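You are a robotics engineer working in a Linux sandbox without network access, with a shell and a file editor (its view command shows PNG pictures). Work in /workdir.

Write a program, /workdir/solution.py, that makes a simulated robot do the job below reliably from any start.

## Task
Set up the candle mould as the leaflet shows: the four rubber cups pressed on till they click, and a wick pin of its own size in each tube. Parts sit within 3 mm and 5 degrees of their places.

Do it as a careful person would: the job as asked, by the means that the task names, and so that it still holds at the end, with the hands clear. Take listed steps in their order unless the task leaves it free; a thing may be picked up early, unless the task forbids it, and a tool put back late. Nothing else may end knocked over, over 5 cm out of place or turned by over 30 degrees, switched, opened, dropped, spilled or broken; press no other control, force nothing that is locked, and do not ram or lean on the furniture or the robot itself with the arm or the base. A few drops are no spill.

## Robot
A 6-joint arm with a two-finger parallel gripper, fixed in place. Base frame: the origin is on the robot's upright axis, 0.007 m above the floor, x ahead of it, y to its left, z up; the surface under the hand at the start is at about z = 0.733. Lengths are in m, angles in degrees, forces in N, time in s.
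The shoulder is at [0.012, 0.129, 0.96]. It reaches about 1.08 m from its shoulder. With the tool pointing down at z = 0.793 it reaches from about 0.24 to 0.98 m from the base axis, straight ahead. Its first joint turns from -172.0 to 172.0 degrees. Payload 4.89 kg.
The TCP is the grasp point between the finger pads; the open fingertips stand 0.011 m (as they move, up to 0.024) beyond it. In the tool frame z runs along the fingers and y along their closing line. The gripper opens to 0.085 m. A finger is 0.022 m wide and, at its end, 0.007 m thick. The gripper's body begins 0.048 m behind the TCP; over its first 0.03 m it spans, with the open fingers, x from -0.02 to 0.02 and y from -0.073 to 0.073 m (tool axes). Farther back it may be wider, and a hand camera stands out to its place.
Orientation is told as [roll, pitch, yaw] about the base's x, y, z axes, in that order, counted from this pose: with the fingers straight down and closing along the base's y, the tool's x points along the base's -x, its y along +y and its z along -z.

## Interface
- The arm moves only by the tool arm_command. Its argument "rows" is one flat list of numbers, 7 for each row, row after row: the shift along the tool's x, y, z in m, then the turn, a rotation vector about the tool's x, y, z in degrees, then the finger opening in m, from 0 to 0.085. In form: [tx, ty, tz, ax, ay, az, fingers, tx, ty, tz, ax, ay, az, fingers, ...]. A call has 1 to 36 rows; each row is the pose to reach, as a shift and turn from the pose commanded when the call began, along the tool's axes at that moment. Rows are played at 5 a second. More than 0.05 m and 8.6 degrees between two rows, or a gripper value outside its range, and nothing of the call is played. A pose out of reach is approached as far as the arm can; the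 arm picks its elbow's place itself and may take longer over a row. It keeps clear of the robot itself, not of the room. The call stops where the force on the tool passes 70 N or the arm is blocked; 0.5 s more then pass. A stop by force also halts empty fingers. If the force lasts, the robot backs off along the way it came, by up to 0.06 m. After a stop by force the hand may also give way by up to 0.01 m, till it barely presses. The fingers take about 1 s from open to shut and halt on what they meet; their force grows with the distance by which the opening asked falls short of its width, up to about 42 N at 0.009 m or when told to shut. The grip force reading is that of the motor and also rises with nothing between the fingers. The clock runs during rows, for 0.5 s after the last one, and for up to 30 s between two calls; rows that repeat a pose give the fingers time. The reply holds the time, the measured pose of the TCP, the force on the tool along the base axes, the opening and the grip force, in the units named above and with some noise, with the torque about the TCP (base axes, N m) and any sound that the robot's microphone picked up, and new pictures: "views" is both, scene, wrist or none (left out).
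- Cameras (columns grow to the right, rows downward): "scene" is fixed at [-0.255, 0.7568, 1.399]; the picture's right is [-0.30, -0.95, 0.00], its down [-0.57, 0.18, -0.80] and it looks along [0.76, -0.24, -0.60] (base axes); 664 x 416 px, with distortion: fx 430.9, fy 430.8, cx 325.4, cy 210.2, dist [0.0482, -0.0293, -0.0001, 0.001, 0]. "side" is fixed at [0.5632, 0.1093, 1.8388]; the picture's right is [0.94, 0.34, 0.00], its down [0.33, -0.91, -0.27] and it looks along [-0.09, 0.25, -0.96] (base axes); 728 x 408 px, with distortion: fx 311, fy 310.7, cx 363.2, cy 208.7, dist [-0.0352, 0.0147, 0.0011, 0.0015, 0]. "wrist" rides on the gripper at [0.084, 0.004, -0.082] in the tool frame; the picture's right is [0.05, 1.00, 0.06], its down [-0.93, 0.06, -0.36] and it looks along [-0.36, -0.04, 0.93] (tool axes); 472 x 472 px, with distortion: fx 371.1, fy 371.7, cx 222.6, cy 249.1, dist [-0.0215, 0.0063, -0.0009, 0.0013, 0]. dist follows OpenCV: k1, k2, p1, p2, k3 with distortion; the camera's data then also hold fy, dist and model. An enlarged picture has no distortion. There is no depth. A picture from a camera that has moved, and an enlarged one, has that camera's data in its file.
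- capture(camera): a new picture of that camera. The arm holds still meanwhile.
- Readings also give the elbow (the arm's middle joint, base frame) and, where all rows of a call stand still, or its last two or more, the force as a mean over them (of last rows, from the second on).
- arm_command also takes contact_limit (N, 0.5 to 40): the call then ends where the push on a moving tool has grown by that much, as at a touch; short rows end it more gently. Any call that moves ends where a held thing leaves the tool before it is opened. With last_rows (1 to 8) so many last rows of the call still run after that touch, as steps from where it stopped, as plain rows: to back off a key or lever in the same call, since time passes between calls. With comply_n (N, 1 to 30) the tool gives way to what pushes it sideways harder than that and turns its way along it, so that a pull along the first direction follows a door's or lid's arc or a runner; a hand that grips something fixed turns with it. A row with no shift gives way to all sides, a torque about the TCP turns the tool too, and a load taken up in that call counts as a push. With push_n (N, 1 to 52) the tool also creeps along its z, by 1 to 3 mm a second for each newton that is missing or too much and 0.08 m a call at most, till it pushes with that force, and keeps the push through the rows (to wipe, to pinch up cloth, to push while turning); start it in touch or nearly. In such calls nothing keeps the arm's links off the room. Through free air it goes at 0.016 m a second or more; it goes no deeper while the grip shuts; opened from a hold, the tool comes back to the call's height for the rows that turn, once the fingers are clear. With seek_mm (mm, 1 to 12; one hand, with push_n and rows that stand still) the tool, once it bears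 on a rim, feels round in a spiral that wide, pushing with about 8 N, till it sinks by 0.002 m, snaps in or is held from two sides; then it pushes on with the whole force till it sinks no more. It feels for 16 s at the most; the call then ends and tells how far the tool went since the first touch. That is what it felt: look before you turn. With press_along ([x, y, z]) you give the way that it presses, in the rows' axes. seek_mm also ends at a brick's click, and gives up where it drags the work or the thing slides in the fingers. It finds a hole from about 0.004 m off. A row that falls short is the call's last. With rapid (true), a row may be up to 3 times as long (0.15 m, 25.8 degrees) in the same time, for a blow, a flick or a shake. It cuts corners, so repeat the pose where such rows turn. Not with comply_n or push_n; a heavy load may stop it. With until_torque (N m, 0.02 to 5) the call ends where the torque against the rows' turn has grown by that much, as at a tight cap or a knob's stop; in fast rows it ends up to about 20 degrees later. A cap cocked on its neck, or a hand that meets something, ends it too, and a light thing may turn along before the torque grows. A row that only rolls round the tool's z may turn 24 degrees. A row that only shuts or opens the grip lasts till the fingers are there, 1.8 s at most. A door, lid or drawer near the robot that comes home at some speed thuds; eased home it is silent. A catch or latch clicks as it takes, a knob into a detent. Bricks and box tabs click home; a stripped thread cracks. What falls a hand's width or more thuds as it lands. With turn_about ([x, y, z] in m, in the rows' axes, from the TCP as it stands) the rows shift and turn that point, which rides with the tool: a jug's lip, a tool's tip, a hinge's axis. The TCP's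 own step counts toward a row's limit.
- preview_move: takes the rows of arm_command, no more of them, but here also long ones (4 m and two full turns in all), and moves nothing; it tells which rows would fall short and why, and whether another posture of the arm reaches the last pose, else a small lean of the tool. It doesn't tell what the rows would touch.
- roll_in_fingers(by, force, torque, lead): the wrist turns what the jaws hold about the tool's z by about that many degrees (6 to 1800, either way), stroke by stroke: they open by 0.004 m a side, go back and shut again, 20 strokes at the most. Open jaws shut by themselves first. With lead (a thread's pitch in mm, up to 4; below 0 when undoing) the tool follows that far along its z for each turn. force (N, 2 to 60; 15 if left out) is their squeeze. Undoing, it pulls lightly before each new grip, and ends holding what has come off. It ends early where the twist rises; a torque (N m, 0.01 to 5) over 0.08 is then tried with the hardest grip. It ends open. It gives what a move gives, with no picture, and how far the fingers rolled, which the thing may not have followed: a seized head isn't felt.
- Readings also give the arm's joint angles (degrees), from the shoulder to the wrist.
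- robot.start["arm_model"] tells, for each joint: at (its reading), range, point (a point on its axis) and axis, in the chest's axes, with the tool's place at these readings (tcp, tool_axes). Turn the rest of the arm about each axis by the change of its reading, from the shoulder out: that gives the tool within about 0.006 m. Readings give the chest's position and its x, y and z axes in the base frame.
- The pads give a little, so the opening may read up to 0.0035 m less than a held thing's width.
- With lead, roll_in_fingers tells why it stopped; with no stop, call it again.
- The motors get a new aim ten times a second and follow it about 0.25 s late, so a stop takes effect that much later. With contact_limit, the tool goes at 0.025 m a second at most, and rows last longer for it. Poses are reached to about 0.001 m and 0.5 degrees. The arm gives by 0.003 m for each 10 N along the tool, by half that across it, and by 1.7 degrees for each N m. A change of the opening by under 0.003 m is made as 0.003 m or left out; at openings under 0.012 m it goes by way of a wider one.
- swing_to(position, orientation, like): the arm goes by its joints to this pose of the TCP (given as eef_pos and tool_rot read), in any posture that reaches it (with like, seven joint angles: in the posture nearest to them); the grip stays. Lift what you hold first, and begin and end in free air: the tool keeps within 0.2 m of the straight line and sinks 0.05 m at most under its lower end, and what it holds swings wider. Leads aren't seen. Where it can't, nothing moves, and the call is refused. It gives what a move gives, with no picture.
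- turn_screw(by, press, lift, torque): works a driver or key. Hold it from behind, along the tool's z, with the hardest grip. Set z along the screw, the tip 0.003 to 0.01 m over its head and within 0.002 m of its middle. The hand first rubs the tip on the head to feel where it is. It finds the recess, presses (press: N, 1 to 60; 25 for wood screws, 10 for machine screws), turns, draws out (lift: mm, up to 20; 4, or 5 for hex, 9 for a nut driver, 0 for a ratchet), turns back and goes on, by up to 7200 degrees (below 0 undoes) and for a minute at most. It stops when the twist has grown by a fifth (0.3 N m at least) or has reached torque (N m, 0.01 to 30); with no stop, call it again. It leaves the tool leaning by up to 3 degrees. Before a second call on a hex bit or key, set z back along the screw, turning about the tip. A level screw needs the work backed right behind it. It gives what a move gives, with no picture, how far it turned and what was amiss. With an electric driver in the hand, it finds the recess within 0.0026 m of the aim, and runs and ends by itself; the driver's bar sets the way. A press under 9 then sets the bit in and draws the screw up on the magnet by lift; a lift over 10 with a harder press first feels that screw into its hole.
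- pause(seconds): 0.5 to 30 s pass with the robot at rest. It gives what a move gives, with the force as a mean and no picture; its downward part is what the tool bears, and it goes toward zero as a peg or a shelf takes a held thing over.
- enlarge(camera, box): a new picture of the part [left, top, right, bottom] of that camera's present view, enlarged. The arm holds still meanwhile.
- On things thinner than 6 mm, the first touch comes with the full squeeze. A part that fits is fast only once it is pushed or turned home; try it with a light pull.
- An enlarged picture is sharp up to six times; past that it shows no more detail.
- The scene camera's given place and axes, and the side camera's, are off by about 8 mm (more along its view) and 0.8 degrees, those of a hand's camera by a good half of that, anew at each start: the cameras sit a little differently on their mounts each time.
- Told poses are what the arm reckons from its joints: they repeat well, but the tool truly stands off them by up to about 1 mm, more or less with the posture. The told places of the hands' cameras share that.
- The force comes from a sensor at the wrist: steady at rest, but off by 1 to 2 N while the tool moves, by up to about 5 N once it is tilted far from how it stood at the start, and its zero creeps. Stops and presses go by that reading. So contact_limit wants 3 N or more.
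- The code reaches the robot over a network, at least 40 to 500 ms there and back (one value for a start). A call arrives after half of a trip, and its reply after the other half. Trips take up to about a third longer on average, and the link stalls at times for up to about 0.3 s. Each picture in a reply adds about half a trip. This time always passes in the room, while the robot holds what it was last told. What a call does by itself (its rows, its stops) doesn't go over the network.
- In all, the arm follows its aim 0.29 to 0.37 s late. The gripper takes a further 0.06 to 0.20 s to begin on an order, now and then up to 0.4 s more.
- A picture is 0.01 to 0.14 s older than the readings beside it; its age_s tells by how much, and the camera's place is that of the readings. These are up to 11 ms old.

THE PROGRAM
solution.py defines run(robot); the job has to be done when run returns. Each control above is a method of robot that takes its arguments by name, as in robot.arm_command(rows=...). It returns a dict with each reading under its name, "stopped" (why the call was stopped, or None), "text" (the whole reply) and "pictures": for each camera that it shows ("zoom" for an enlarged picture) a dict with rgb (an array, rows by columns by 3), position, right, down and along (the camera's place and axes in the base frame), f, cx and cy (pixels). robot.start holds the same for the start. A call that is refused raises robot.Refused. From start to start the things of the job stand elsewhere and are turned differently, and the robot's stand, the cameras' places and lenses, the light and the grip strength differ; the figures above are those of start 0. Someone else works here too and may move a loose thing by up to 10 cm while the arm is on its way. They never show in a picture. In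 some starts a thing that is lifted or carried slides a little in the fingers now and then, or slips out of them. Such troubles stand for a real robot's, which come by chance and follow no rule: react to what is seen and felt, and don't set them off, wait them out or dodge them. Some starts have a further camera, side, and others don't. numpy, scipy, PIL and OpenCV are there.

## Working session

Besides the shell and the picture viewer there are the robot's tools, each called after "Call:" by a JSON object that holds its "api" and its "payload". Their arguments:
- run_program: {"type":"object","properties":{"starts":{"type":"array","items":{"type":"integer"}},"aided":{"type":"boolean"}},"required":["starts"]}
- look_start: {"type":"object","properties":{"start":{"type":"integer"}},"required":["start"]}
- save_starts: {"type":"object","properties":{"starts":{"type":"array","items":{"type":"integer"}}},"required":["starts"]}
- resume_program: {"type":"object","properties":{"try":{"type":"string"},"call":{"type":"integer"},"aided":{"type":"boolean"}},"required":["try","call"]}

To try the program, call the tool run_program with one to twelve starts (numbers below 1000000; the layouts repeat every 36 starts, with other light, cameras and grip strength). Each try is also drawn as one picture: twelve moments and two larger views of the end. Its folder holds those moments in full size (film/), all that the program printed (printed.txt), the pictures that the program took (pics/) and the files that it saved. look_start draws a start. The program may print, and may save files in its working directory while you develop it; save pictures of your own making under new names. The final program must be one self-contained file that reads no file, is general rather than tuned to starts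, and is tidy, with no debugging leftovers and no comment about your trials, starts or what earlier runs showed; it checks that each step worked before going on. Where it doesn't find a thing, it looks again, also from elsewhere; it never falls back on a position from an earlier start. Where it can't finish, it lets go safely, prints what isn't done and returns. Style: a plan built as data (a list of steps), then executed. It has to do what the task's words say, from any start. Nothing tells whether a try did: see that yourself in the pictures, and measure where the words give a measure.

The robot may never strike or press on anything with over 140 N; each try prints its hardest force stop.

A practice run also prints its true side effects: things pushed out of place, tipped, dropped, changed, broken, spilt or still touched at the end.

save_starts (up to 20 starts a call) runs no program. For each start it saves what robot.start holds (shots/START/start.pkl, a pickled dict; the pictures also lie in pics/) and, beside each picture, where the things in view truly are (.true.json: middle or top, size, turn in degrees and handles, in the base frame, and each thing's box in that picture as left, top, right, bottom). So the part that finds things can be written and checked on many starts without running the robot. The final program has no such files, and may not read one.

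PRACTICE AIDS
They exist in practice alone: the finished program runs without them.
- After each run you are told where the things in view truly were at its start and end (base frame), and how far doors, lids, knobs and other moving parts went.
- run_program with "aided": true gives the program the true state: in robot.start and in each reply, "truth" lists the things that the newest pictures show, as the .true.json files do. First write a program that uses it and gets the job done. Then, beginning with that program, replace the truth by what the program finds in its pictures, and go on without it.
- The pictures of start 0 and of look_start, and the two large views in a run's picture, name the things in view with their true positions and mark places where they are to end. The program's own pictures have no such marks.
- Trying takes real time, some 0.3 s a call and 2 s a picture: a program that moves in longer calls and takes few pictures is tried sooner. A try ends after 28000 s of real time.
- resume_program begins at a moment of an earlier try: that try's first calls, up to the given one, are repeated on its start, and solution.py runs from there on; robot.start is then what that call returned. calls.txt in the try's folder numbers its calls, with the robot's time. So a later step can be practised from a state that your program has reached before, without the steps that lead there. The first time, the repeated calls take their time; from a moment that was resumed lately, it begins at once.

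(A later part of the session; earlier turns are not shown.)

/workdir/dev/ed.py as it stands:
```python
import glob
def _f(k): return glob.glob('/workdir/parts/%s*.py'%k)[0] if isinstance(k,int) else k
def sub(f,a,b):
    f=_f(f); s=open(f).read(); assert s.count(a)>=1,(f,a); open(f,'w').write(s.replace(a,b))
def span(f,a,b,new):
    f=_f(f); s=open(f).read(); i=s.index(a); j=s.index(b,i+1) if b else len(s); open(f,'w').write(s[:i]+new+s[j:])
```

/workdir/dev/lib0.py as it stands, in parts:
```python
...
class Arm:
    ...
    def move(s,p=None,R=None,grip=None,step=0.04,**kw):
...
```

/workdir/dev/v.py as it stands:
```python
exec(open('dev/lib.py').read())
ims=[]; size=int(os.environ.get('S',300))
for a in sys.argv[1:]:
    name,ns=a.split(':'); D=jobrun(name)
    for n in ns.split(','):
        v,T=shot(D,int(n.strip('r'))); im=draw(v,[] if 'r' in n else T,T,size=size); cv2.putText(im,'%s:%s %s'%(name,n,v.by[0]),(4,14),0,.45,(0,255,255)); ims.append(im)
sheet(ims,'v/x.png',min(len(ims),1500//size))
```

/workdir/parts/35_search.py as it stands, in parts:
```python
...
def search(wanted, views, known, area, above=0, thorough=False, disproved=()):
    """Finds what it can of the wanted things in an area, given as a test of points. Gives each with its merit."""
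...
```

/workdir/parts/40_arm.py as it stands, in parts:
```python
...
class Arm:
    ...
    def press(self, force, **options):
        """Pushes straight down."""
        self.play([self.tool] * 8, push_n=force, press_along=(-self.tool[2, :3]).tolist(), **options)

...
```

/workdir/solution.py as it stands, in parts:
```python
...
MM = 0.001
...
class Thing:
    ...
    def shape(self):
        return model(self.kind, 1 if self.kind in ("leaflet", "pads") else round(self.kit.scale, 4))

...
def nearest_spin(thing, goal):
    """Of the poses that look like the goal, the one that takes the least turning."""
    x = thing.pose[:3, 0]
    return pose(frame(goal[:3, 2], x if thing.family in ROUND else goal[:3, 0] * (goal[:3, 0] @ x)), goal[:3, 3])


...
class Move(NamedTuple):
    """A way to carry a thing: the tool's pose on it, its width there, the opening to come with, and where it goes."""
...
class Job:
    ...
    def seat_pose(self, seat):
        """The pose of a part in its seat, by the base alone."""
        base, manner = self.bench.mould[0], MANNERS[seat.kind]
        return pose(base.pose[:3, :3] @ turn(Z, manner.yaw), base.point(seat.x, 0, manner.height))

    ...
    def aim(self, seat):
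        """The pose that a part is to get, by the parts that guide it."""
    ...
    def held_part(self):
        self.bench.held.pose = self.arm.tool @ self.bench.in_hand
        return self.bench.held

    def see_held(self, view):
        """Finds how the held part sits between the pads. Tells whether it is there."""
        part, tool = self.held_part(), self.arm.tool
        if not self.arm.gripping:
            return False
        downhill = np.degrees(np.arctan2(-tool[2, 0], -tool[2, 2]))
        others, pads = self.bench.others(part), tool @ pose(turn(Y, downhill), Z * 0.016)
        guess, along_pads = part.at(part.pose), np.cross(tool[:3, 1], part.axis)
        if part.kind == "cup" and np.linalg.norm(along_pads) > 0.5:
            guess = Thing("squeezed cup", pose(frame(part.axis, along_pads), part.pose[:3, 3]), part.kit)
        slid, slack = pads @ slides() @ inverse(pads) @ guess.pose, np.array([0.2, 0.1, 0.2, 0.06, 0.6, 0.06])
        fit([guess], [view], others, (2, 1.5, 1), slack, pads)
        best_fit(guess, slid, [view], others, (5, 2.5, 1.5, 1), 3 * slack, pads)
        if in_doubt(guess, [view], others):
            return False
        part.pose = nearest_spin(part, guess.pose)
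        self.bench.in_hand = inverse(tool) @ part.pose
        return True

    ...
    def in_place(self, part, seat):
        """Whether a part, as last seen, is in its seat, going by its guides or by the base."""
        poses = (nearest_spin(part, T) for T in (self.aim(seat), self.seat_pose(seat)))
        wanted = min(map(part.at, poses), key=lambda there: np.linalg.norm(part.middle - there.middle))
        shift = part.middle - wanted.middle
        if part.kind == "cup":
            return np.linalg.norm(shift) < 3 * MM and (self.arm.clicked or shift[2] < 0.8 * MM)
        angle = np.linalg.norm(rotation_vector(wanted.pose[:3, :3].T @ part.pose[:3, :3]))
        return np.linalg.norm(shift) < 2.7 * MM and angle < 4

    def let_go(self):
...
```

View /workdir/v/x.png

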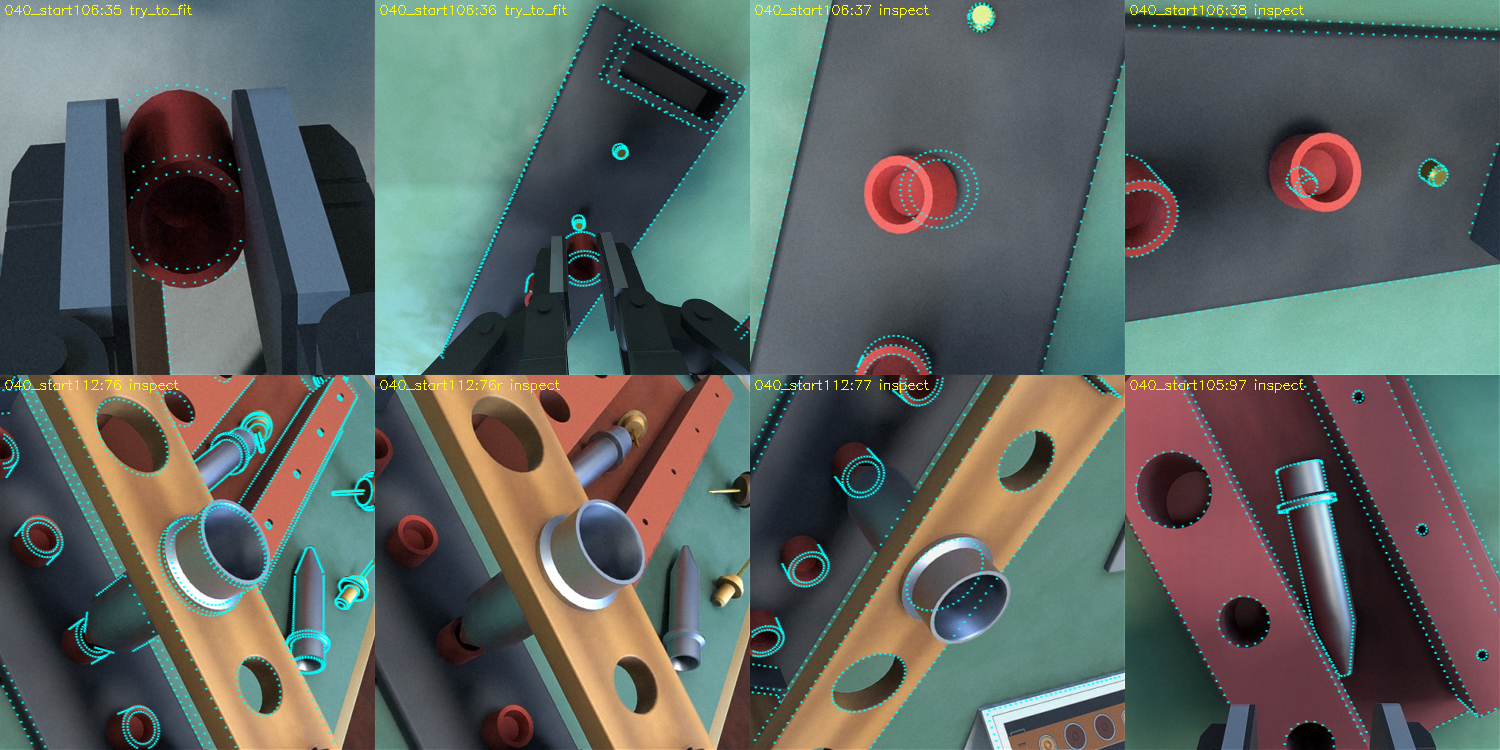

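```bash
cd /workdir && cat > /tmp/a.py <<'E'
import re,glob,numpy as np,collections
R=collections.defaultdict(list)
for f in sorted(glob.glob('runs/0[234]*/out.txt')):
    if f<'runs/023': continue
    final=False
    for l in open(f):
        if 'check the fin' in l: final=True
        m=re.search(r'(NOT in place|in_place) (.*?) -?\d+ \[(.*?)\]\[(.*?)\]',l)
        if m:
            s=np.array(m[3].split(),float); a=np.array(m[4].split(),float)
            if m[1][0]=='N': print(f[5:17],final,l.strip()[:90])
            else: R[m[2].split()[-1],final].append(np.r_[np.hypot(*s[:2]),s[2],np.linalg.norm(a)])
for k,v in R.items():
    v=np.array(v); print(k,len(v),'lat',np.percentile(v[:,0],[50,95,100]).round(1),'z',np.percentile(v[:,1],[0,5,50,95,100]).round(1),'ang',np.percentile(v[:,2],[95,100]).round(1))
E
python /tmp/a.py
```

```text
023_start67/ True 1219   NOT in place upright 122 [-1.4 1.1 2.2][0 0 -0.2]
024_start73/ False 238   NOT in place cup -81 [5.7 5.6 4.4][-18.2 18.3 0.2]
028_start84/ False 1024   NOT in place slim pin -81 [-0.5 0 2.9][0 0 0]
028_start84/ False 1071   NOT in place slim pin -81 [-0.4 0.6 2.6][0 0 0]
028_start84/ False 1099   NOT in place slim pin -81 [2.5 -0.6 2.5][0 0 0]
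028_start84/ False 1138   NOT in place slim pin -81 [1.9 -2.1 3.2][0 0 0]
028_start84/ False 1184   NOT in place slim pin -81 [1.4 -1.4 2.4][0 0 0]
028_start84/ False 1215   NOT in place slim pin -81 [2.2 -0.5 2.3][0 0 0]
028_start84/ False 1246   NOT in place slim pin -81 [2.2 0.1 2.3][0 0 0]
028_start84/ False 1276   NOT in place slim pin -81 [1.5 0.7 2.5][0 0 0]
028_start84/ False 1307   NOT in place slim pin -81 [2 -0.5 2.1][0 0 0]
028_start84/ False 1338   NOT in place slim pin -81 [1.8 0.8 2.3][0 0 0]
031_start91/ False 385   NOT in place cup 29 [2.7 7.6 3.8][-23.2 6.8 -0.1]
032_start97/ False 748   NOT in place slim tube 81 [3.7 2.4 0.7][0 0 0]
032_start97/ True 1115   NOT in place stout pin 29 [-0.4 -1.8 -1.1][0 0 0] v152:0.58/176
033_start130 False 1326   NOT in place slim tube 81 [2.2 -1 6][0.4 -6.3 0]
033_start130 True 1587   NOT in place stout tube -29 [2.5 0.6 7.4][-0.2 -3.7 0] v196:0.44/347
033_start130 True 1595   NOT in place stout tube -29 [2.1 -0.6 6.5][-0.3 -3.8 0]
033_start130 True 1604   NOT in place stout tube -29 [2.2 0.1 6.5][-0.2 -3.6 0] v200:0.54/346
033_start130 True 1612   NOT in place stout tube -29 [2 -0.9 6.7][-0.2 -3.9 0]
033_start130 True 1621   NOT in place stout tube -29 [2.1 0.2 7.8][0.7 -4.1 0] v204:0.45/356
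033_start130 True 1630   NOT in place stout tube -29 [2.4 -0.7 6.4][-0.3 -3.8 0]
034_start130 True 1638   NOT in place stout tube -29 [1.9 -1.4 7.3][1.1 -4.2 0]
034_start130 True 1649   NOT in place stout tube -29 [2.3 0.3 6.5][-0.2 -3.9 0]
034_start130 True 1659   NOT in place stout tube -29 [1.9 -0.9 6.6][-0.1 -3.9 0]
034_start130 True 1668   NOT in place stout tube -29 [2.3 0.4 6.4][-0.2 -3.8 0]
034_start130 True 1677   NOT in place stout tube -29 [1.9 -1 6.5][-0.2 -3.8 0]
035_start130 True 1640   NOT in place stout tube -29 [2.6 0.3 6.4][1 -4.3 0.1]
035_start130 True 1827   NOT in place stout tube 29 [2 0.2 6.5][0.5 -4.6 0.1]
035_start130 True 1972   NOT in place slim pin 81 [0.6 1.6 1.6][0 0 0] v68:0.72/226
035_start130 True 1981   NOT in place slim pin 81 [0.9 1.4 1.1][0 0 0]
035_start130 True 1988   NOT in place slim pin 81 [0.8 1 1.3][0 0 0]
036_start109 False 325   NOT in place cup -29 [0.7 -5.2 4.4][24 3.1 0.4]
036_start109 False 407   NOT in place cup -29 [-4.9 1.3 4.6][-6.5 -23.6 -1.6]
036_start109 True 1416   NOT in place stout tube 29 [-0.8 -1.1 3.1][-2.4 1.3 0] v175:0.64/188
037_start104 False 989   NOT in place stout tube -29 [0.9 -0.9 6.6][-2.8 -3.1 -0.1]
037_start104 False 1022   NOT in place stout tube -29 [1.2 -1 6.5][-3.4 -3.7 0]
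040_start106 False 308   NOT in place cup 29 [-2.6 7.3 3.7][-23.9 -9.3 -2.6]
040_start112 True 1188   NOT in place upright -122 [0.7 1 -3][0 0 -0.9]
('cup', False) 188 lat [0.2 0.7 1.2] z [-1.8 -0.1  0.6  1.1  2. ] ang [0. 0.]
('upright', False) 94 lat [0.4 0.9 1.6] z [-1.5 -0.8  0.2  1.   1.4] ang [0.5 1.4]
('rail', False) 47 lat [0.6 1.3 1.3] z [-2.2 -1.5 -0.4  0.5  1.1] ang [0.3 0.5]
('tube', False) 192 lat [0.7 1.5 2.1] z [-1.9 -0.9  0.4  1.2  1.6] ang [0. 0.]
('pin', False) 179 lat [0.9 2.1 2.7] z [-2.6 -1.   0.5  1.4  2.3] ang [0. 0.]
('upright', True) 106 lat [0.6 1.3 1.7] z [-2.4 -0.9  0.5  1.6  2.1] ang [1.4 3.1]
('rail', True) 53 lat [0.5 1.3 1.7] z [-3.1 -1.5 -0.1  0.8  1.1] ang [0.3 0.6]
('tube', True) 187 lat [0.8 1.7 2.7] z [-2.9 -1.   0.7  1.8  2.9] ang [0.  2.5]
('pin', True) 182 lat [1.  1.9 2.4] z [-2.8 -1.   0.6  1.6  2. ] ang [0. 0.]
```

```bash
cd /workdir && cat > /tmp/a.py <<'E'
import re,glob,numpy as np,collections
rows=[]
for f in sorted(glob.glob('runs/0[234]*/out.txt')):
    if f<'runs/023': continue
    for blk in open(f).read().split('== ')[1:]:
        if not blk.startswith('fit the cup'): continue
        for m in re.finditer(r'tilt (\d+>\d+)(?:.*\n){2,5}?.*held.* (w\S+) .*\n.*mould (\[.*\]) .*\n.*lower short (\S+)( touch)?.*\n((?:.*press.*\n)*)(?:.*mould.*\n)?.*inspect cup\[.*?\]/(\d+) (\[.*?\])(.*)',blk):
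            rows.append((float(m[4]),f[5:17],m[1],m[2],m[3],m[5],m[7],m[8],'!' in m[9]))
rows.sort()
print(len(rows),np.percentile([r[0] for r in rows],[0,5,25,50,75,95,100]))
for r in rows:
    if r[0]>6 or r[-1] or r[6]!='0': print(*r)
E
python /tmp/a.py
```

```text
186 [ 2.9    3.225  4.225  7.     7.575  8.2   12.1  ]
6.3 033_start100 10>10 w-5.1/12N [0.3 0.4 0]  touch 0 [0.2 -0.7 1.7] False
6.4 030_start89/ 0>0 w-5.0/14N [0.1 0.2 0]  touch 0 [0 -0.1 1.2] False
6.4 032_start97/ 0>0 w-5.7/12N [1.1 0.5 0]  touch 0 [1.1 0.6 2.1] False
6.4 037_start103 0>0 w-4.5/12N [0.5 -0.6 0]  touch 0 [0 -0.3 2] False
6.4 037_start104 0>0 w-4.5/10N [0.2 0 0]  touch 0 [0.2 0.4 1.3] False
6.4 040_start112 10>10 w-5.2/11N [-0.6 0.8 0]  touch 0 [1.2 0.2 0.5] False
6.5 024_start70/ 0>0 w-5.0/11N [0.3 0.4 0]  touch 0 [0.4 -0.5 2.4] False
6.5 025_start75/ 0>0 w-5.7/16N [0.1 -0.1 0]  touch 0 [0.4 0.5 1.4] False
6.5 028_start86/ 0>0 w-5.1/8N [0.6 0 0]  touch 0 [-0.3 -0.1 1.3] False
6.5 031_start91/ 10>10 w-5.6/12N [0.8 0.1 0]  touch 166 [-3.1 4.4 -0.6] True
6.5 032_start95/ 0>0 w-4.5/10N [0.4 -0.6 0]  touch 0 [-0.1 -0.1 1.6] False
6.5 040_start106 0>0 w-5.4/11N [0.6 0.3 0]  touch 180 [-3.9 3.1 1.3] True
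6.6 028_start84/ 0>0 w-5.2/13N [-0.2 0 0]  touch 0 [0.3 0.4 1.8] False
6.6 030_start88/ 0>0 w-5.1/12N [-1.1 0 0]  touch 0 [0.1 -0.4 0.6] False
6.6 032_start97/ 0>0 w-5.7/14N [0.8 0.3 0]  touch 0 [0.4 0.3 1.6] False
6.6 037_start104 0>0 w-4.5/10N [0 -0.1 0]  touch 0 [0 0.2 1.6] False
6.7 024_start73/ 16>10 w-5.1/12N [0.4 0.7 0]  touch 0 [0.3 -0.2 1.7] False
6.7 025_start75/ 0>0 w-5.4/16N [-0.4 -0.2 0]  touch 0 [0.2 0.7 2] False
6.7 027_start82/ 0>0 w-5.4/14N [0.3 -0.1 0]  touch 0 [0 0 1.8] False
6.7 032_start96/ 0>0 w-5.0/9N [0.3 -0.3 0]  touch 0 [-0.2 0.4 2.5] False
6.7 037_start102 0>0 w-4.8/11N [0 0.2 0]  touch 0 [-0.4 -0.1 1.9] False
6.8 023_start66/ 10>10 w-5.5/14N [-0.1 -0.4 0]  touch 0 [-0.1 0.5 1.7] False
6.8 024_start70/ 0>0 w-5.0/11N [-0.2 -0.2 0]  touch 0 [-0.2 -0.2 1.6] False
6.8 025_start77/ 0>0 w-4.8/12N [0.4 0 0]  touch 0 [0.5 -0.1 1.5] False
6.8 028_start86/ 0>0 w-5.1/9N [0.2 0.2 0]  touch 0 [0.6 0.3 2.1] False
6.8 032_start95/ 0>0 w-4.5/10N [-0.3 0.2 0]  touch 0 [0.2 0.3 1.6] False
6.8 040_start106 0>0 w-5.1/10N [0.4 0.3 0]  touch 0 [-0.2 -0.4 1.4] False
6.9 023_start66/ 0>0 w-5.2/12N [-0.4 -0.3 0]  touch 0 [0.6 0.5 1.6] False
6.9 023_start67/ 0>0 w-5.4/14N [-0.3 -0.2 0]  touch 0 [-0.1 -0.4 1.5] False
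6.9 025_start77/ 0>0 w-5.6/11N [-0.3 -0.2 0]  touch 0 [-0.6 0.2 2.1] False
6.9 025_start78/ 0>0 w-5.8/12N [0.1 -0.4 0]  touch 0 [-0.1 0.3 2] False
6.9 028_start85/ 0>0 w-5.5/10N [0 0.2 0]  touch 0 [0.1 -0.5 1.9] False
6.9 030_start87/ 0>0 w-4.7/9N [-0.2 0.2 0]  touch 0 [0 -0.3 1.7] False
6.9 031_start91/ 10>10 w-5.6/12N [1 -0.1 0]  touch 0 [-0.2 -0.1 1.2] False
6.9 037_start104 0>0 w-4.5/11N [-0.2 -0.1 0]  touch 0 [0.2 0.1 1.6] False
7.0 025_start78/ 0>0 w-5.8/11N [-0.2 -0.3 0]  touch 0 [0.3 -0.1 1.9] False
7.0 031_start91/ 0>0 w-5.3/13N [0.5 -0.1 0]  touch 0 [-0.3 -0.1 1.6] False
7.0 031_start92/ 0>0 w-5.3/13N [0.3 0.7 0]  touch 0 [0 0.4 2.2] False
7.0 032_start98/ 10>10 w-5.8/12N [-0.4 0 0]  touch 0 [0.5 0.1 2] False
7.0 037_start103 0>0 w-5.3/12N [0 0.2 0]  touch 0 [-0.3 0.2 2] False
7.1 024_start72/ 0>0 w-5.0/14N [-0.2 0.8 0]  touch 0 [0.8 0.4 1.6] False
7.1 024_start72/ 0>0 w-5.4/16N [-0.1 0.2 0]  touch 0 [0.2 -0.2 1.7] False
7.1 024_start73/ 0>0 w-5.1/12N [0.6 0.1 0]  touch 0 [0.7 -0.5 2.5] False
7.1 027_start80/ 0>0 w-4.8/11N [0.2 0 0]  touch 0 [-0.3 -0.5 1.7] False
7.1 031_start94/ 0>0 w-4.8/11N [-0.5 -0.2 0]  touch 0 [0 -0.2 1.4] False
7.1 032_start97/ 0>0 w-5.3/13N [-1.2 0.3 0]  touch 0 [0.3 0.1 2.1] False
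7.1 036_start110 0>0 w-5.4/10N [-0.1 0 0]  touch 0 [0 -0.4 1.4] False
7.1 036_start110 0>0 w-5.4/13N [0.2 -0.4 0]  touch 0 [-0.1 0.2 1.7] False
7.1 036_start111 0>0 w-4.7/12N [0.7 0.1 0]  touch 0 [-0.2 -0.4 1.5] False
7.1 040_start105 0>0 w-5.3/14N [0.1 0.5 0]  touch 0 [0.5 0.1 1.4] False
7.1 040_start106 0>0 w-5.4/11N [0.3 0.1 0]  touch 0 [0.2 -0.5 1.7] False
7.2 023_start69/ 10>10 w-4.5/10N [-0.5 0 0]  touch 0 [-0.2 -0.2 1.6] False
7.2 024_start73/ 10>10 w-5.1/13N [0.9 0.3 0]  touch 0 [0.4 -0.1 2.1] False
7.2 027_start81/ 0>0 w-5.1/10N [-0.6 0.4 0]  touch 0 [0.1 0 1.7] False
7.2 030_start90/ 0>0 w-4.6/10N [-0.4 0.1 0]  touch 0 [-0.1 -0.6 1.4] False
7.2 030_start90/ 0>0 w-4.6/11N [-0.2 -0.2 0]  touch 0 [0.1 -0.4 2.1] False
7.2 032_start98/ 0>0 w-4.8/12N [-0.2 -0.2 0]  touch 0 [-0.2 -0.2 1.6] False
7.2 032_start98/ 0>0 w-5.3/12N [-0.1 -0.1 0]  touch 0 [0.2 -0.2 1.6] False
7.2 033_start100 0>0 w-4.6/12N [-0.1 -0.1 0]  touch 0 [0 0.2 1.7] False
7.2 033_start99/ 0>0 w-5.4/12N [0.1 -0.3 0]  touch 0 [-0.2 -0.4 1.9] False
7.2 037_start102 0>0 w-5.3/11N [0.3 -0.3 0]  touch 0 [0.1 0.1 2.4] False
7.3 024_start71/ 0>0 w-5.7/14N [-0.5 -0.2 0]  touch 0 [0 0.2 2] False
7.3 027_start81/ 10>10 w-5.3/8N [1 -0.3 0]  touch 0 [-0.1 0.4 1.6] False
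7.3 028_start83/ 0>0 w-5.3/11N [0 -0.2 0]  touch 0 [-0.1 0 2.7] False
7.3 037_start108 0>0 w-4.8/10N [0.2 0 0]  touch 0 [-0.3 0.2 1.2] False
7.3 040_start106 0>0 w-5.1/12N [0.3 0.3 0]  touch 0 [0.9 -0.3 1.7] False
7.4 024_start71/ 0>0 w-5.4/11N [-0.5 0.1 0]  touch 0 [0.5 0.4 1.6] False
7.4 024_start73/ 0>0 w-5.1/12N [0 -0.1 0]  touch 0 [-0.2 -0.3 2] False
7.4 032_start96/ 0>0 w-5.0/9N [-0.1 0.6 0]  touch 0 [-0.1 0 1.9] False
7.4 033_start99/ 0>0 w-5.4/10N [0.1 -0.1 0]  touch 0 [0.1 -0.1 2.6] False
7.4 037_start103 0>0 w-4.5/12N [-0.1 -0.1 0]  touch 0 [-0.4 0.4 1.7] False
7.4 040_start105 0>0 w-5.3/15N [-0.1 0.3 0]  touch 0 [0.3 -0.6 1.8] False
7.5 023_start66/ 0>0 w-5.2/13N [0.2 0.1 0]  touch 0 [0.3 0.3 1.5] False
7.5 023_start68/ 0>0 w-4.7/10N [-0.1 -0.2 0]  touch 0 [-0.3 -0.1 2.1] False
7.5 024_start70/ 0>0 w-5.0/11N [-0.4 -0.4 0]  touch 0 [0.2 -0.1 1.7] False
7.5 024_start73/ 0>0 w-5.1/12N [-0.2 0.2 0]  touch 8 [-4.1 0 -1.2] True
7.5 025_start77/ 0>0 w-4.8/12N [-0.3 -0.2 0]  touch 0 [0.2 -0.3 1.5] False
7.5 027_start81/ 0>0 w-5.3/10N [0.7 -0.3 0]  touch 0 [0.3 -0.8 1.4] False
7.5 028_start85/ 0>0 w-5.2/9N [0 0.3 0]  touch 0 [0.5 0.1 1.8] False
7.5 030_start87/ 0>0 w-4.7/10N [0.2 0.3 0]  touch 0 [-0.2 -0.2 1.3] False
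7.5 030_start88/ 0>0 w-5.5/15N [0 0.3 0]  touch 0 [-0.1 0.7 1.4] False
7.5 030_start89/ 0>0 w-5.0/16N [-0.1 -0.3 0]  touch 0 [-0.8 -0.1 2] False
7.5 036_start108 0>0 w-4.8/10N [1.3 0.8 0]  touch 0 [0.3 -0.9 3.1] False
7.6 023_start68/ 0>0 w-5.0/9N [0.3 0 0]  touch 0 [0.2 -0.1 2] False
7.6 027_start82/ 0>0 w-5.0/15N [0.2 0.2 0]  touch 0 [-0.4 -0.3 2] False
7.6 028_start86/ 0>0 w-5.1/8N [0.1 0.1 0]  touch 0 [-0.1 -0.6 1.6] False
7.6 028_start86/ 0>0 w-5.1/9N [0.3 0.3 0]  touch 0 [0.2 -0.4 2] False
7.6 031_start94/ 0>0 w-4.8/11N [0 -0.2 0]  touch 0 [0.4 -0.4 1.8] False
7.6 033_start101 0>0 w-5.4/14N [-0.4 -0.6 0]  touch 0 [0.3 0.1 2.3] False
7.6 033_start130 0>0 w-5.2/14N [-0.1 -0.9 0]  touch 0 [0.5 0.4 1.5] False
7.6 040_start107 0>0 w-5.0/11N [-0.8 0.1 0]  touch 0 [-0.7 -0.2 1.8] False
7.7 024_start72/ 0>0 w-5.0/15N [0.8 -0.1 0]  touch 0 [0.5 -0.1 2.4] False
7.7 025_start76/ 0>0 w-5.0/11N [0 0 0]  touch 0 [0.2 -0.2 1.7] False
7.7 025_start78/ 10>10 w-5.3/12N [0.2 -0.3 0]  touch 0 [-0.1 0 1.9] False
7.7 031_start94/ 10>10 w-4.8/11N [0.4 0.2 0]  touch 0 [-0.1 -0.8 1.5] False
7.7 033_start101 0>0 w-5.4/12N [-0.1 0.3 0]  touch 0 [0.3 -0.3 2] False
7.7 040_start107 10>10 w-5.0/11N [0.7 -0.3 0]  touch 0 [0.2 -0.2 1.3] False
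7.8 028_start83/ 0>0 w-5.3/11N [0.4 -0.2 0]  touch 0 [-0.5 0.4 2.1] False
7.8 030_start88/ 0>0 w-5.5/15N [0.6 0.1 0]  touch 0 [-0.4 -0.6 2.3] False
7.8 033_start99/ 0>0 w-5.4/11N [-0.1 0.1 0]  touch 0 [0.3 0.2 2.2] False
7.8 036_start109 0>0 w-5.4/10N [-0.1 -0.2 0]  touch 0 [-0.1 -0.1 2.4] False
7.8 036_start109 0>0 w-5.4/10N [0.2 0.3 0]  touch 180 [-2.3 -2.4 -0.8] True
7.8 036_start109 0>0 w-5.4/10N [0.7 0 0]  touch 0 [0.2 0.3 1.9] False
7.8 037_start102 0>0 w-5.3/11N [0.2 -0.3 0]  touch 0 [-0.4 -0.5 2] False
7.9 023_start69/ 0>0 w-4.5/11N [-0.4 -0.6 0]  touch 0 [0.1 -0.8 2.2] False
7.9 023_start69/ 0>0 w-4.5/12N [-0.3 -0.5 0]  touch 0 [0.2 -0.2 1.7] False
7.9 024_start71/ 0>0 w-5.7/12N [0.1 0 0]  touch 0 [-0.1 -0.3 1.8] False
7.9 027_start79/ 0>0 w-4.8/11N [0 -0.1 0]  touch 0 [0.2 0.1 2.1] False
8.0 027_start81/ 0>0 w-5.1/8N [-0.6 -0.2 0]  touch 0 [0 0.1 1.4] False
8.0 030_start90/ 0>0 w-4.6/13N [-0.1 0 0]  touch 0 [-0.1 -0.3 2.7] False
8.0 033_start100 0>0 w-4.6/12N [0.5 0.4 0]  touch 0 [0 -0.5 1.6] False
8.0 037_start104 0>0 w-4.8/10N [-0.1 0.3 0]  touch 0 [0 -0.3 2.1] False
8.1 023_start68/ 0>0 w-5.0/10N [0.2 0 0]  touch 0 [0.1 -0.4 2.2] False
8.1 027_start80/ 0>0 w-4.5/11N [0.1 0.2 0]  touch 0 [0.4 0.1 1.8] False
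8.1 033_start130 0>0 w-5.2/14N [-1 0.1 0]  touch 0 [0 -0.8 1.5] False
8.2 023_start67/ 0>0 w-5.1/13N [1.2 -0.7 0]  touch 0 [0.2 -0.1 2.1] False
8.2 023_start69/ 0>0 w-4.5/10N [-0.9 -1 0]  touch 0 [0.1 -1 2.1] False
8.2 027_start80/ 0>0 w-4.8/11N [-0.1 0 0]  touch 0 [0 -0.6 1.9] False
8.2 031_start93/ 10>10 w-5.5/12N [0.1 0.1 0]  touch 0 [-0.7 0.1 2.5] False
8.2 031_start94/ 0>0 w-4.8/11N [0 0.1 0]  touch 0 [-0.2 -1 2.2] False
8.2 040_start105 0>0 w-5.3/15N [0.3 -0.1 0]  touch 0 [0.6 0.1 1.5] False
8.2 040_start107 0>0 w-5.0/10N [-0.3 -0.1 0]  touch 0 [-0.3 0.2 1.8] False
8.3 030_start90/ 0>0 w-4.6/10N [-0.1 0.2 0]  touch 0 [-0.3 0.4 1.7] False
8.5 031_start93/ 0>0 w-5.5/12N [0 0.2 0]  touch 0 [0.3 -0.1 2.1] False
8.6 036_start109 0>0 w-5.4/10N [-0.4 0.8 0]  touch 0 [0 -0.3 1.9] False
8.8 027_start79/ 0>0 w-5.2/12N [0 0.2 0]  touch 0 [0.6 0.4 1.6] False
8.9 027_start79/ 0>0 w-5.2/12N [-0.3 -0.2 0]  touch 0 [0.1 0.2 2.5] False
9.0 036_start109 14>10 w-0.2/36N [0 -0.4 0]  touch 0 [-1.2 2.7 -4.6] True
11.8 040_start106 16>10 w-0.3/33N [0.3 0.3 0]  touch 0 [0.4 -0.1 1.4] False
12.1 031_start91/ 14>10 w0.0/31N [0.9 0 0]  touch 0 [-0.5 -0.3 1.6] False
```

```bash
cd /workdir; cat dev/t19.py; grep -h -A6 "NOT in place cup" runs/036_start109/out.txt runs/031_start91/out.txt runs/024_start73/out.txt | cut -c1-110;  S=375 python dev/v.py "040_start106:45,45r,46,46r"
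```

```text
exec(open('dev/lib.py').read())
N={v:k for k,v in NAMES.items()}
for name in sys.argv[1:]:
    D=jobrun(name); quiet=0; tt=0
    for n,d in enumerate(D['shots']):
        st=d['state']
        if not st or st['held'] is None or d['by'][0] in('look_round',) or d['by'][1]=='look_round': continue
        job=fakejob(D,st); b=job.bench; b.held=b.things[st['held']]; b.in_hand=P=st['in_hand'].copy()
        v=View.__new__(View); v.__dict__.update(d,rgb=cv2.imdecode(d['jpg'],1),mount=Mount(st['told'],st['fix']),_tones={})
        job.arm.reading=dict(tool_rot=Rotation.from_matrix(v.tool[:3,:3]@FINGERS_DOWN).as_euler('xyz',degrees=True),eef_pos=v.tool[:3,3],gripper_force=20,grip_width=d['opening']); job.arm.asked=st['asked']
        t=job.held_part(); t0=t.at(t.pose); c=time.time(); r=job.see_held(v); tt=max(tt,time.time()-c)
        mvd=(apply(b.in_hand@inverse(P),Z*.016)-Z*.016)[::2]/MM; rot=rotation_vector(b.in_hand[:3,:3]@P[:3,:3].T)[1]
        tr=''; bad=False
        c=[o for o in d['truth'] or () if o['name']==N[t.kind]]
        if c:
            o=min(c,key=lambda o:np.linalg.norm(t.middle-o['centre'])); e=[(np.linalg.norm(o['centre']-u.middle)/MM,o['tilt']-angle_between(u.axis,Z)) for u in (t0,t)]
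            tr='true %.0f/%.0f -> %.0f/%.0f'%(*e[0],*e[1]); bad=e[1][0]>3 or abs(e[1][1])>3
        if bad or not r or abs(rot)>1.5 or np.abs(mvd).max()>1.2: print(name,n,t.kind,r,mvd.round(1),'%.1f'%rot,'%.2f>%.2f'%tuple(agreement(u,[v],b.others(t))[0] for u in (t0,t)),tr)
        else: quiet+=1
    print(name,'quiet',quiet,'max %.1fs'%tt)
 325   NOT in place cup -29 [0.7 -5.2 4.4][24 3.1 0.4]  
 325 take cost 0.3 hold 0 tilt 14>10 open +22 call 165
 337   lower short -0.8 
 342   held [0.6 0.3] 11.9 w-0.2/36N v42:0.93/107 v43:0.55/67 
 355   held [0.1 0] -0.2 w-0.2/36N v44:0.47/67 
 355   mould [0 -0.4 0] v44:0.71/134 
 362   lower short 9.0 touch
--
 407   NOT in place cup -29 [-4.9 1.3 4.6][-6.5 -23.6 -1.6]  
 407 take cost 0.3 hold 0 tilt 15>10 open +22 call 205
 416   lower short -0.2 
 421   held [0.2 0.1] -0.2 w-0.2/29N v52:0.91/107 v53:0.44/75 
 426   DOUBT squeezed cup[0.493 0.535 0.783]/0 v54:0.39/75
 426   held [0 0] 0.0 w-0.2/29N v54:0.39/75 
 426 SETBACK the cup has slipped  call 216
--
 385   NOT in place cup 29 [2.7 7.6 3.8][-23.2 6.8 -0.1]  
 385 take cost 0.3 hold 0 tilt 14>10 open +22 call 200
 392   lower short 0.1 
 398   held [3.1 -4.4] 6.8 w0.0/31N v49:0.90/107 v50:0.60/70 
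 408   held [0.1 0.1] 0.0 w0.0/31N v51:0.53/70 
 408   mould [0.9 0 0] v51:0.67/228 
 412   lower short 12.1 touch
--
 238   NOT in place cup -81 [5.7 5.6 4.4][-18.2 18.3 0.2]  
 238 take cost 0.4 hold 0 tilt 16>10 open +22 call 130
 246   lower short 0.3 
 252   held [-0.1 -0.1] -0.0 w-5.1/12N v32:0.76/72 
 261   held [0.3 0.2] 0.1 w-5.1/12N v33:0.72/72 
 261   mould [0.4 0.7 0] v33:0.77/135 
 265   lower short 6.7 touch
```

View /workdir/v/x.png

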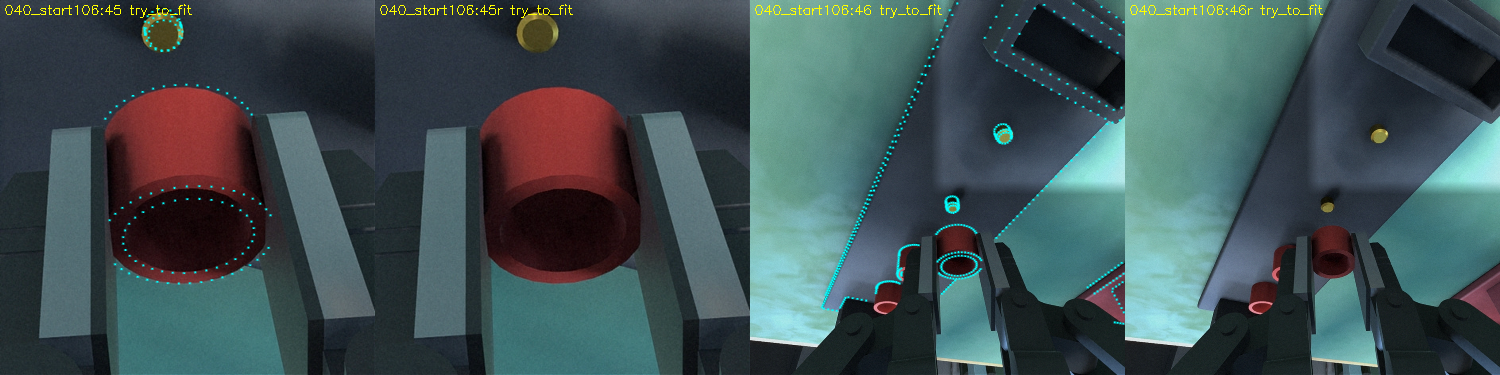

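```bash
cd /workdir && cat > /tmp/e.py <<'E'
exec(open('dev/ed.py').read())
sub(80,'''        if part.kind == "cup" and np.linalg.norm(along_pads) > 0.5:''','''        if part.kind == "cup" and self.arm.opening < self.move.width - 2.5 * MM and np.linalg.norm(along_pads) > 0.5:''')
sub(80,'''        """Whether a part, as last seen, is in its seat, going by its guides or by the base."""
        poses = (nearest_spin(part, T) for T in (self.aim(seat), self.seat_pose(seat)))
        wanted = min(map(part.at, poses), key=lambda there: np.linalg.norm(part.middle - there.middle))
        shift = part.middle - wanted.middle
''','''        """Whether a part, as last seen, is in its seat, going by its guides or by the base.

        No part can sink below its seat, so it counts for less if one seems too low.
        """
        poses = (nearest_spin(part, T) for T in (self.aim(seat), self.seat_pose(seat)))
        wanted = min(map(part.at, poses), key=lambda there: np.linalg.norm(part.middle - there.middle))
        shift = part.middle - wanted.middle
        shift[2] = max(shift[2], shift[2] / 2)
''')
sub('dev/t19.py',"t=job.held_part();","job.move=Move(0,width=22*b.held.shape.mm); t=job.held_part();")
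E
python /tmp/e.py; awk 'length>120' parts/*.py; python dev/t19.py 040_start106 036_start109 031_start91; cat parts/*.py dev/debug.py > solution.py && python -c "import solution"
```

```text
040_start106 46 cup True [-4.6  5.4] -5.5 0.46>0.77 
040_start106 quiet 37 max 3.2s
036_start109 44 cup True [-0.4 -0.1] -10.8 0.36>0.76 
036_start109 quiet 41 max 3.7s
031_start91 18 slim tube True [-0.8 -0.7] 2.1 0.38>0.70 
031_start91 41 cup True [1.6 1.2] -9.0 0.29>0.44 
031_start91 51 cup True [-4.6  5.5] -5.1 0.46>0.76 
031_start91 81 upright True [-0.2  5.7] -0.1 0.54>0.75 
031_start91 88 rail True [-0.2  2.7] 0.4 0.49>0.79 
031_start91 89 rail True [0.1 6.1] -0.3 0.18>0.74 
031_start91 117 slim tube True [-0.2  0. ] -3.1 0.46>0.78 
031_start91 quiet 32 max 0.2s
```

```bash
cd /workdir && grep -B8 -A6 "v41" runs/031_start91/out.txt | cut -c1-120; S=375 python dev/v.py "031_start91:40,41,41r,42"
```

```text
 300   mould [-0.1 -0.2 0] v36:0.84/216 
 300 inspect cup[0.649 0.419 0.766]/0 [0.7 -0.1 0.1] v35:0.92/81 v36:0.90/85 
 300   in_place cup -29 [0.5 -0.4 0.1][0 0 0]  
 300 == fit the cup at +29 mm call 156
 308 inspect cup[0.471 0.561 0.755]/0 [-0.2 0.3 -0.5] v37:0.91/81 v38:0.91/107 
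 308 take cost 0.2 hold 0 tilt 10>10 open +32 call 160
 315   lower short 0.3 
 320   held [-0.1 -0.1] -0.1 w-5.6/13N v39:0.91/108 v40:0.85/65 
 330   held [1.9 1.4] -8.7 w-5.6/12N v41:0.82/71 
 330   mould [0.8 0.1 0] v41:0.67/247 
 334   lower short 6.5 touch
 344   mould [-0.8 0.1 0] v43:0.78/162 
 344 inspect cup[0.681 0.468 0.766]/166 [-3.1 4.4 -0.6] v42:0.31/90! 
 362   GONE rail[0.433 0.733 0.768]/1 0.17/333
 362 search 0/1 11s v44-46
 362 search 1/1 3s v44-46 cup[0.679 0.47 0.77]/24:1.35
```

View /workdir/v/x.png

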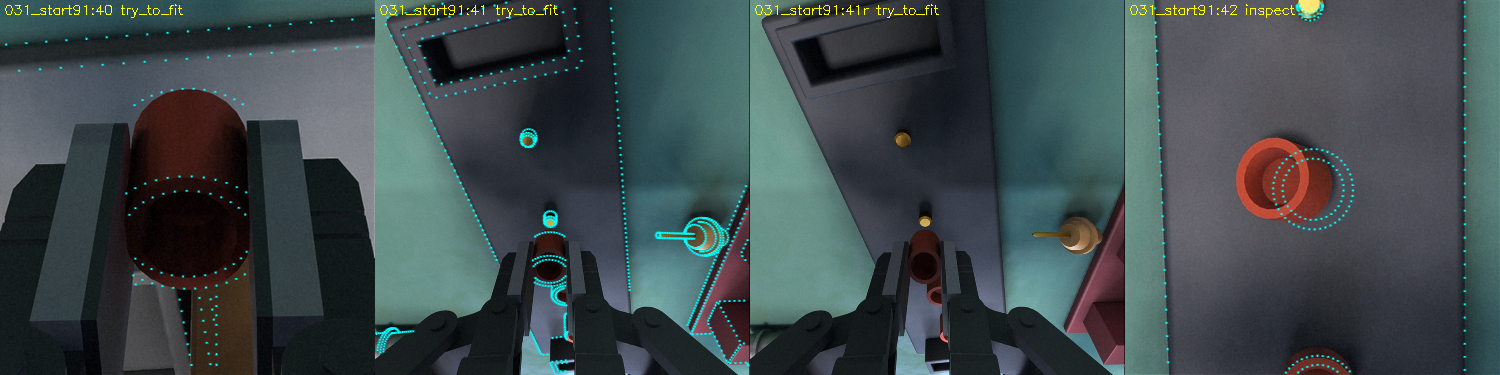

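Call:
{"api": "run_program", "payload": {"starts": [113,114,115,116]}}

```text
start 113: the program ran to its end; ended at 1101 s after 700 calls; force stops 0; side effects: cm pin1 on the floor; picture: runs/041_start113/film.png
truly, at the start (base frame, m): candle mould base middle [0.664, 0.475, 0.748], turned -150.0 degrees; oak upright middle [0.314, 0.732, 0.792], turned 137.0 degrees; oak upright middle [0.411, 0.642, 0.792], turned 137.0 degrees; holed rail middle [0.413, 0.741, 0.753], turned -43.0 degrees; slim pewter tube middle [0.726, 0.185, 0.746], turned 116.0 degrees; slim wick pin middle [0.66, 0.213, 0.747], turned -136.0 degrees; stout pewter tube middle [0.985, 0.281, 0.785], turned -108.0 degrees; stout wick pin middle [0.964, 0.137, 0.744], turned -119.0 degrees; stout pewter tube middle [1.013, 0.181, 0.785], turned -3.0 degrees; stout wick pin middle [0.796, 0.132, 0.744], turned -115.0 degrees; slim pewter tube middle [0.749, 0.358, 0.749], turned -157.0 degrees; slim wick pin middle [0.823, 0.213, 0.77], turned 2.0 degrees; rubber cup middle [0.39, 0.844, 0.74], turned 126.0 degrees; rubber cup middle [0.355, 0.558, 0.748], turned -5.0 degrees; rubber cup middle [0.351, 0.667, 0.748], turned 43.0 degrees; rubber cup middle [0.407, 0.552, 0.748], turned 15.0 degrees
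truly, at the end (base frame, m): candle mould base middle [0.664, 0.475, 0.748], turned -150.0 degrees; oak upright middle [0.764, 0.533, 0.796], turned 120.0 degrees; oak upright middle [0.564, 0.417, 0.796], turned -60.0 degrees; holed rail middle [0.664, 0.475, 0.834], turned 30.0 degrees; slim pewter tube middle [0.597, 0.436, 0.806], turned 171.0 degrees; slim wick pin middle [0.66, 0.213, 0.747], turned -136.0 degrees; stout pewter tube middle [0.64, 0.461, 0.806], turned 51.0 degrees; stout wick pin middle [0.925, -0.055, 0.012], turned 140.0 degrees; stout pewter tube middle [0.688, 0.489, 0.806], turned 47.0 degrees; stout wick pin middle [0.641, 0.461, 0.85], turned -32.0 degrees; slim pewter tube middle [0.729, 0.514, 0.806], turned 137.0 degrees; slim wick pin middle [0.823, 0.213, 0.77], turned 2.0 degrees; rubber cup middle [0.73, 0.513, 0.751], turned 156.0 degrees; rubber cup middle [0.64, 0.461, 0.751], turned 5.0 degrees; rubber cup middle [0.688, 0.489, 0.751], turned 81.0 degrees; rubber cup middle [0.598, 0.436, 0.751], turned -166.0 degrees
Stopped, as the stout pin didn't come with the hand. Not done: fit the stout pin at +29 mm; fit the slim pin at -81 mm; fit the slim pin at +81 mm; check the finished mould.

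start 114: the program ran to its end; ended at 1047 s after 559 calls; force stops 0; side effects: none; picture: runs/041_start114/film.png
truly, at the start (base frame, m): candle mould base middle [0.616, 0.477, 0.76], turned -41.0 degrees; oak upright middle [0.311, 0.714, 0.805], turned 139.0 degrees; oak upright middle [0.411, 0.626, 0.805], turned 138.0 degrees; holed rail middle [0.41, 0.726, 0.766], turned -41.0 degrees; slim pewter tube middle [0.789, 0.266, 0.805], turned -143.0 degrees; slim wick pin middle [0.682, 0.237, 0.759], turned -25.0 degrees; stout pewter tube middle [1.026, 0.279, 0.798], turned -140.0 degrees; stout wick pin middle [0.911, 0.045, 0.756], turned -105.0 degrees; stout pewter tube middle [0.809, 0.116, 0.798], turned 5.0 degrees; stout wick pin middle [0.987, 0.132, 0.756], turned -45.0 degrees; slim pewter tube middle [0.756, 0.158, 0.757], turned -55.0 degrees; slim wick pin middle [0.676, 0.284, 0.759], turned -160.0 degrees; rubber cup middle [0.311, 0.645, 0.76], turned -52.0 degrees; rubber cup middle [0.409, 0.498, 0.752], turned 115.0 degrees; rubber cup middle [0.386, 0.672, 0.76], turned 176.0 degrees; rubber cup middle [0.261, 0.605, 0.753], turned -20.0 degrees
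truly, at the end (base frame, m): candle mould base middle [0.616, 0.477, 0.76], turned -41.0 degrees; oak upright middle [0.704, 0.402, 0.808], turned 49.0 degrees; oak upright middle [0.528, 0.553, 0.808], turned -131.0 degrees; holed rail middle [0.616, 0.478, 0.847], turned 139.0 degrees; slim pewter tube middle [0.675, 0.427, 0.819], turned -133.0 degrees; slim wick pin middle [0.558, 0.528, 0.863], turned 154.0 degrees; stout pewter tube middle [0.596, 0.496, 0.819], turned 104.0 degrees; stout wick pin middle [0.637, 0.46, 0.863], turned -1.0 degrees; stout pewter tube middle [0.638, 0.46, 0.819], turned 34.0 degrees; stout wick pin middle [0.596, 0.496, 0.863], turned -2.0 degrees; slim pewter tube middle [0.558, 0.528, 0.819], turned 42.0 degrees; slim wick pin middle [0.675, 0.428, 0.863], turned 8.0 degrees; rubber cup middle [0.637, 0.459, 0.764], turned 163.0 degrees; rubber cup middle [0.674, 0.427, 0.764], turned -90.0 degrees; rubber cup middle [0.558, 0.527, 0.764], turned 170.0 degrees; rubber cup middle [0.595, 0.495, 0.764], turned 17.0 degrees
The candle mould is set up.

start 115: the program ran to its end; ended at 970 s after 561 calls; force stops 0; side effects: none; picture: runs/041_start115/film.png
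truly, at the start (base frame, m): candle mould base middle [0.603, 0.466, 0.745], turned 41.0 degrees; oak upright middle [0.281, 0.78, 0.789], turned 139.0 degrees; oak upright middle [0.379, 0.695, 0.789], turned 139.0 degrees; holed rail middle [0.378, 0.792, 0.751], turned -41.0 degrees; slim pewter tube middle [0.786, 0.508, 0.742], turned -99.0 degrees; slim wick pin middle [0.705, 0.333, 0.752], turned 41.0 degrees; stout pewter tube middle [0.817, 0.126, 0.782], turned 121.0 degrees; stout wick pin middle [1.009, 0.316, 0.741], turned -43.0 degrees; stout pewter tube middle [0.948, 0.372, 0.782], turned -96.0 degrees; stout wick pin middle [0.889, 0.183, 0.741], turned 113.0 degrees; slim pewter tube middle [0.714, 0.416, 0.749], turned 42.0 degrees; slim wick pin middle [0.735, 0.218, 0.745], turned -164.0 degrees; rubber cup middle [0.159, 0.698, 0.738], turned 17.0 degrees; rubber cup middle [0.336, 0.665, 0.745], turned 138.0 degrees; rubber cup middle [0.457, 0.64, 0.738], turned -55.0 degrees; rubber cup middle [0.341, 0.724, 0.745], turned 83.0 degrees
truly, at the end (base frame, m): candle mould base middle [0.603, 0.466, 0.745], turned 41.0 degrees; oak upright middle [0.688, 0.54, 0.792], turned 131.0 degrees; oak upright middle [0.518, 0.391, 0.792], turned 131.0 degrees; holed rail middle [0.603, 0.466, 0.83], turned 41.0 degrees; slim pewter tube middle [0.546, 0.417, 0.802], turned -1.0 degrees; slim wick pin middle [0.659, 0.516, 0.846], turned 87.0 degrees; stout pewter tube middle [0.583, 0.449, 0.802], turned 53.0 degrees; stout wick pin middle [0.583, 0.449, 0.846], turned 131.0 degrees; stout pewter tube middle [0.623, 0.484, 0.802], turned -65.0 degrees; stout wick pin middle [0.622, 0.485, 0.846], turned -136.0 degrees; slim pewter tube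 middle [0.659, 0.516, 0.802], turned 132.0 degrees; slim wick pin middle [0.546, 0.417, 0.846], turned 153.0 degrees; rubber cup middle [0.546, 0.416, 0.749], turned -54.0 degrees; rubber cup middle [0.583, 0.448, 0.749], turned 18.0 degrees; rubber cup middle [0.623, 0.483, 0.749], turned -157.0 degrees; rubber cup middle [0.659, 0.515, 0.749], turned -67.0 degrees
The candle mould is set up.

start 116: the program ran to its end; ended at 964 s after 519 calls; force stops 0; side effects: none; picture: runs/041_start116/film.png
truly, at the start (base frame, m): candle mould base middle [0.646, 0.439, 0.751], turned 34.0 degrees; oak upright middle [0.352, 0.748, 0.796], turned 129.0 degrees; oak upright middle [0.435, 0.644, 0.796], turned 129.0 degrees; holed rail middle [0.452, 0.742, 0.757], turned -51.0 degrees; slim pewter tube middle [0.677, 0.237, 0.797], turned -20.0 degrees; slim wick pin middle [0.678, 0.137, 0.751], turned -160.0 degrees; stout pewter tube middle [0.906, 0.1, 0.789], turned 10.0 degrees; stout wick pin middle [0.775, 0.162, 0.774], turned -150.0 degrees; stout pewter tube middle [0.8, -0.003, 0.789], turned -60.0 degrees; stout wick pin middle [0.687, 0.036, 0.747], turned -102.0 degrees; slim pewter tube middle [0.64, 0.16, 0.748], turned 10.0 degrees; slim wick pin middle [0.768, 0.222, 0.758], turned 41.0 degrees; rubber cup middle [0.216, 0.806, 0.744], turned 155.0 degrees; rubber cup middle [0.392, 0.566, 0.751], turned -12.0 degrees; rubber cup middle [0.38, 0.697, 0.751], turned -32.0 degrees; rubber cup middle [0.503, 0.588, 0.744], turned 13.0 degrees
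truly, at the end (base frame, m): candle mould base middle [0.646, 0.439, 0.751], turned 34.0 degrees; oak upright middle [0.741, 0.504, 0.8], turned -56.0 degrees; oak upright middle [0.55, 0.373, 0.8], turned -55.0 degrees; holed rail middle [0.645, 0.439, 0.838], turned -146.0 degrees; slim pewter tube middle [0.709, 0.481, 0.81], turned 172.0 degrees; slim wick pin middle [0.709, 0.481, 0.854], turned 124.0 degrees; stout pewter tube middle [0.668, 0.454, 0.81], turned -14.0 degrees; stout wick pin middle [0.667, 0.454, 0.854], turned -57.0 degrees; stout pewter tube middle [0.623, 0.424, 0.81], turned -76.0 degrees; stout wick pin middle [0.623, 0.424, 0.854], turned 44.0 degrees; slim pewter tube middle [0.582, 0.396, 0.81], turned 125.0 degrees; slim wick pin middle [0.583, 0.396, 0.854], turned 175.0 degrees; rubber cup middle [0.668, 0.454, 0.755], turned 100.0 degrees; rubber cup middle [0.709, 0.482, 0.755], turned -158.0 degrees; rubber cup middle [0.582, 0.395, 0.755], turned 39.0 degrees; rubber cup middle [0.623, 0.423, 0.755], turned -93.0 degrees
The candle mould is set up.
```

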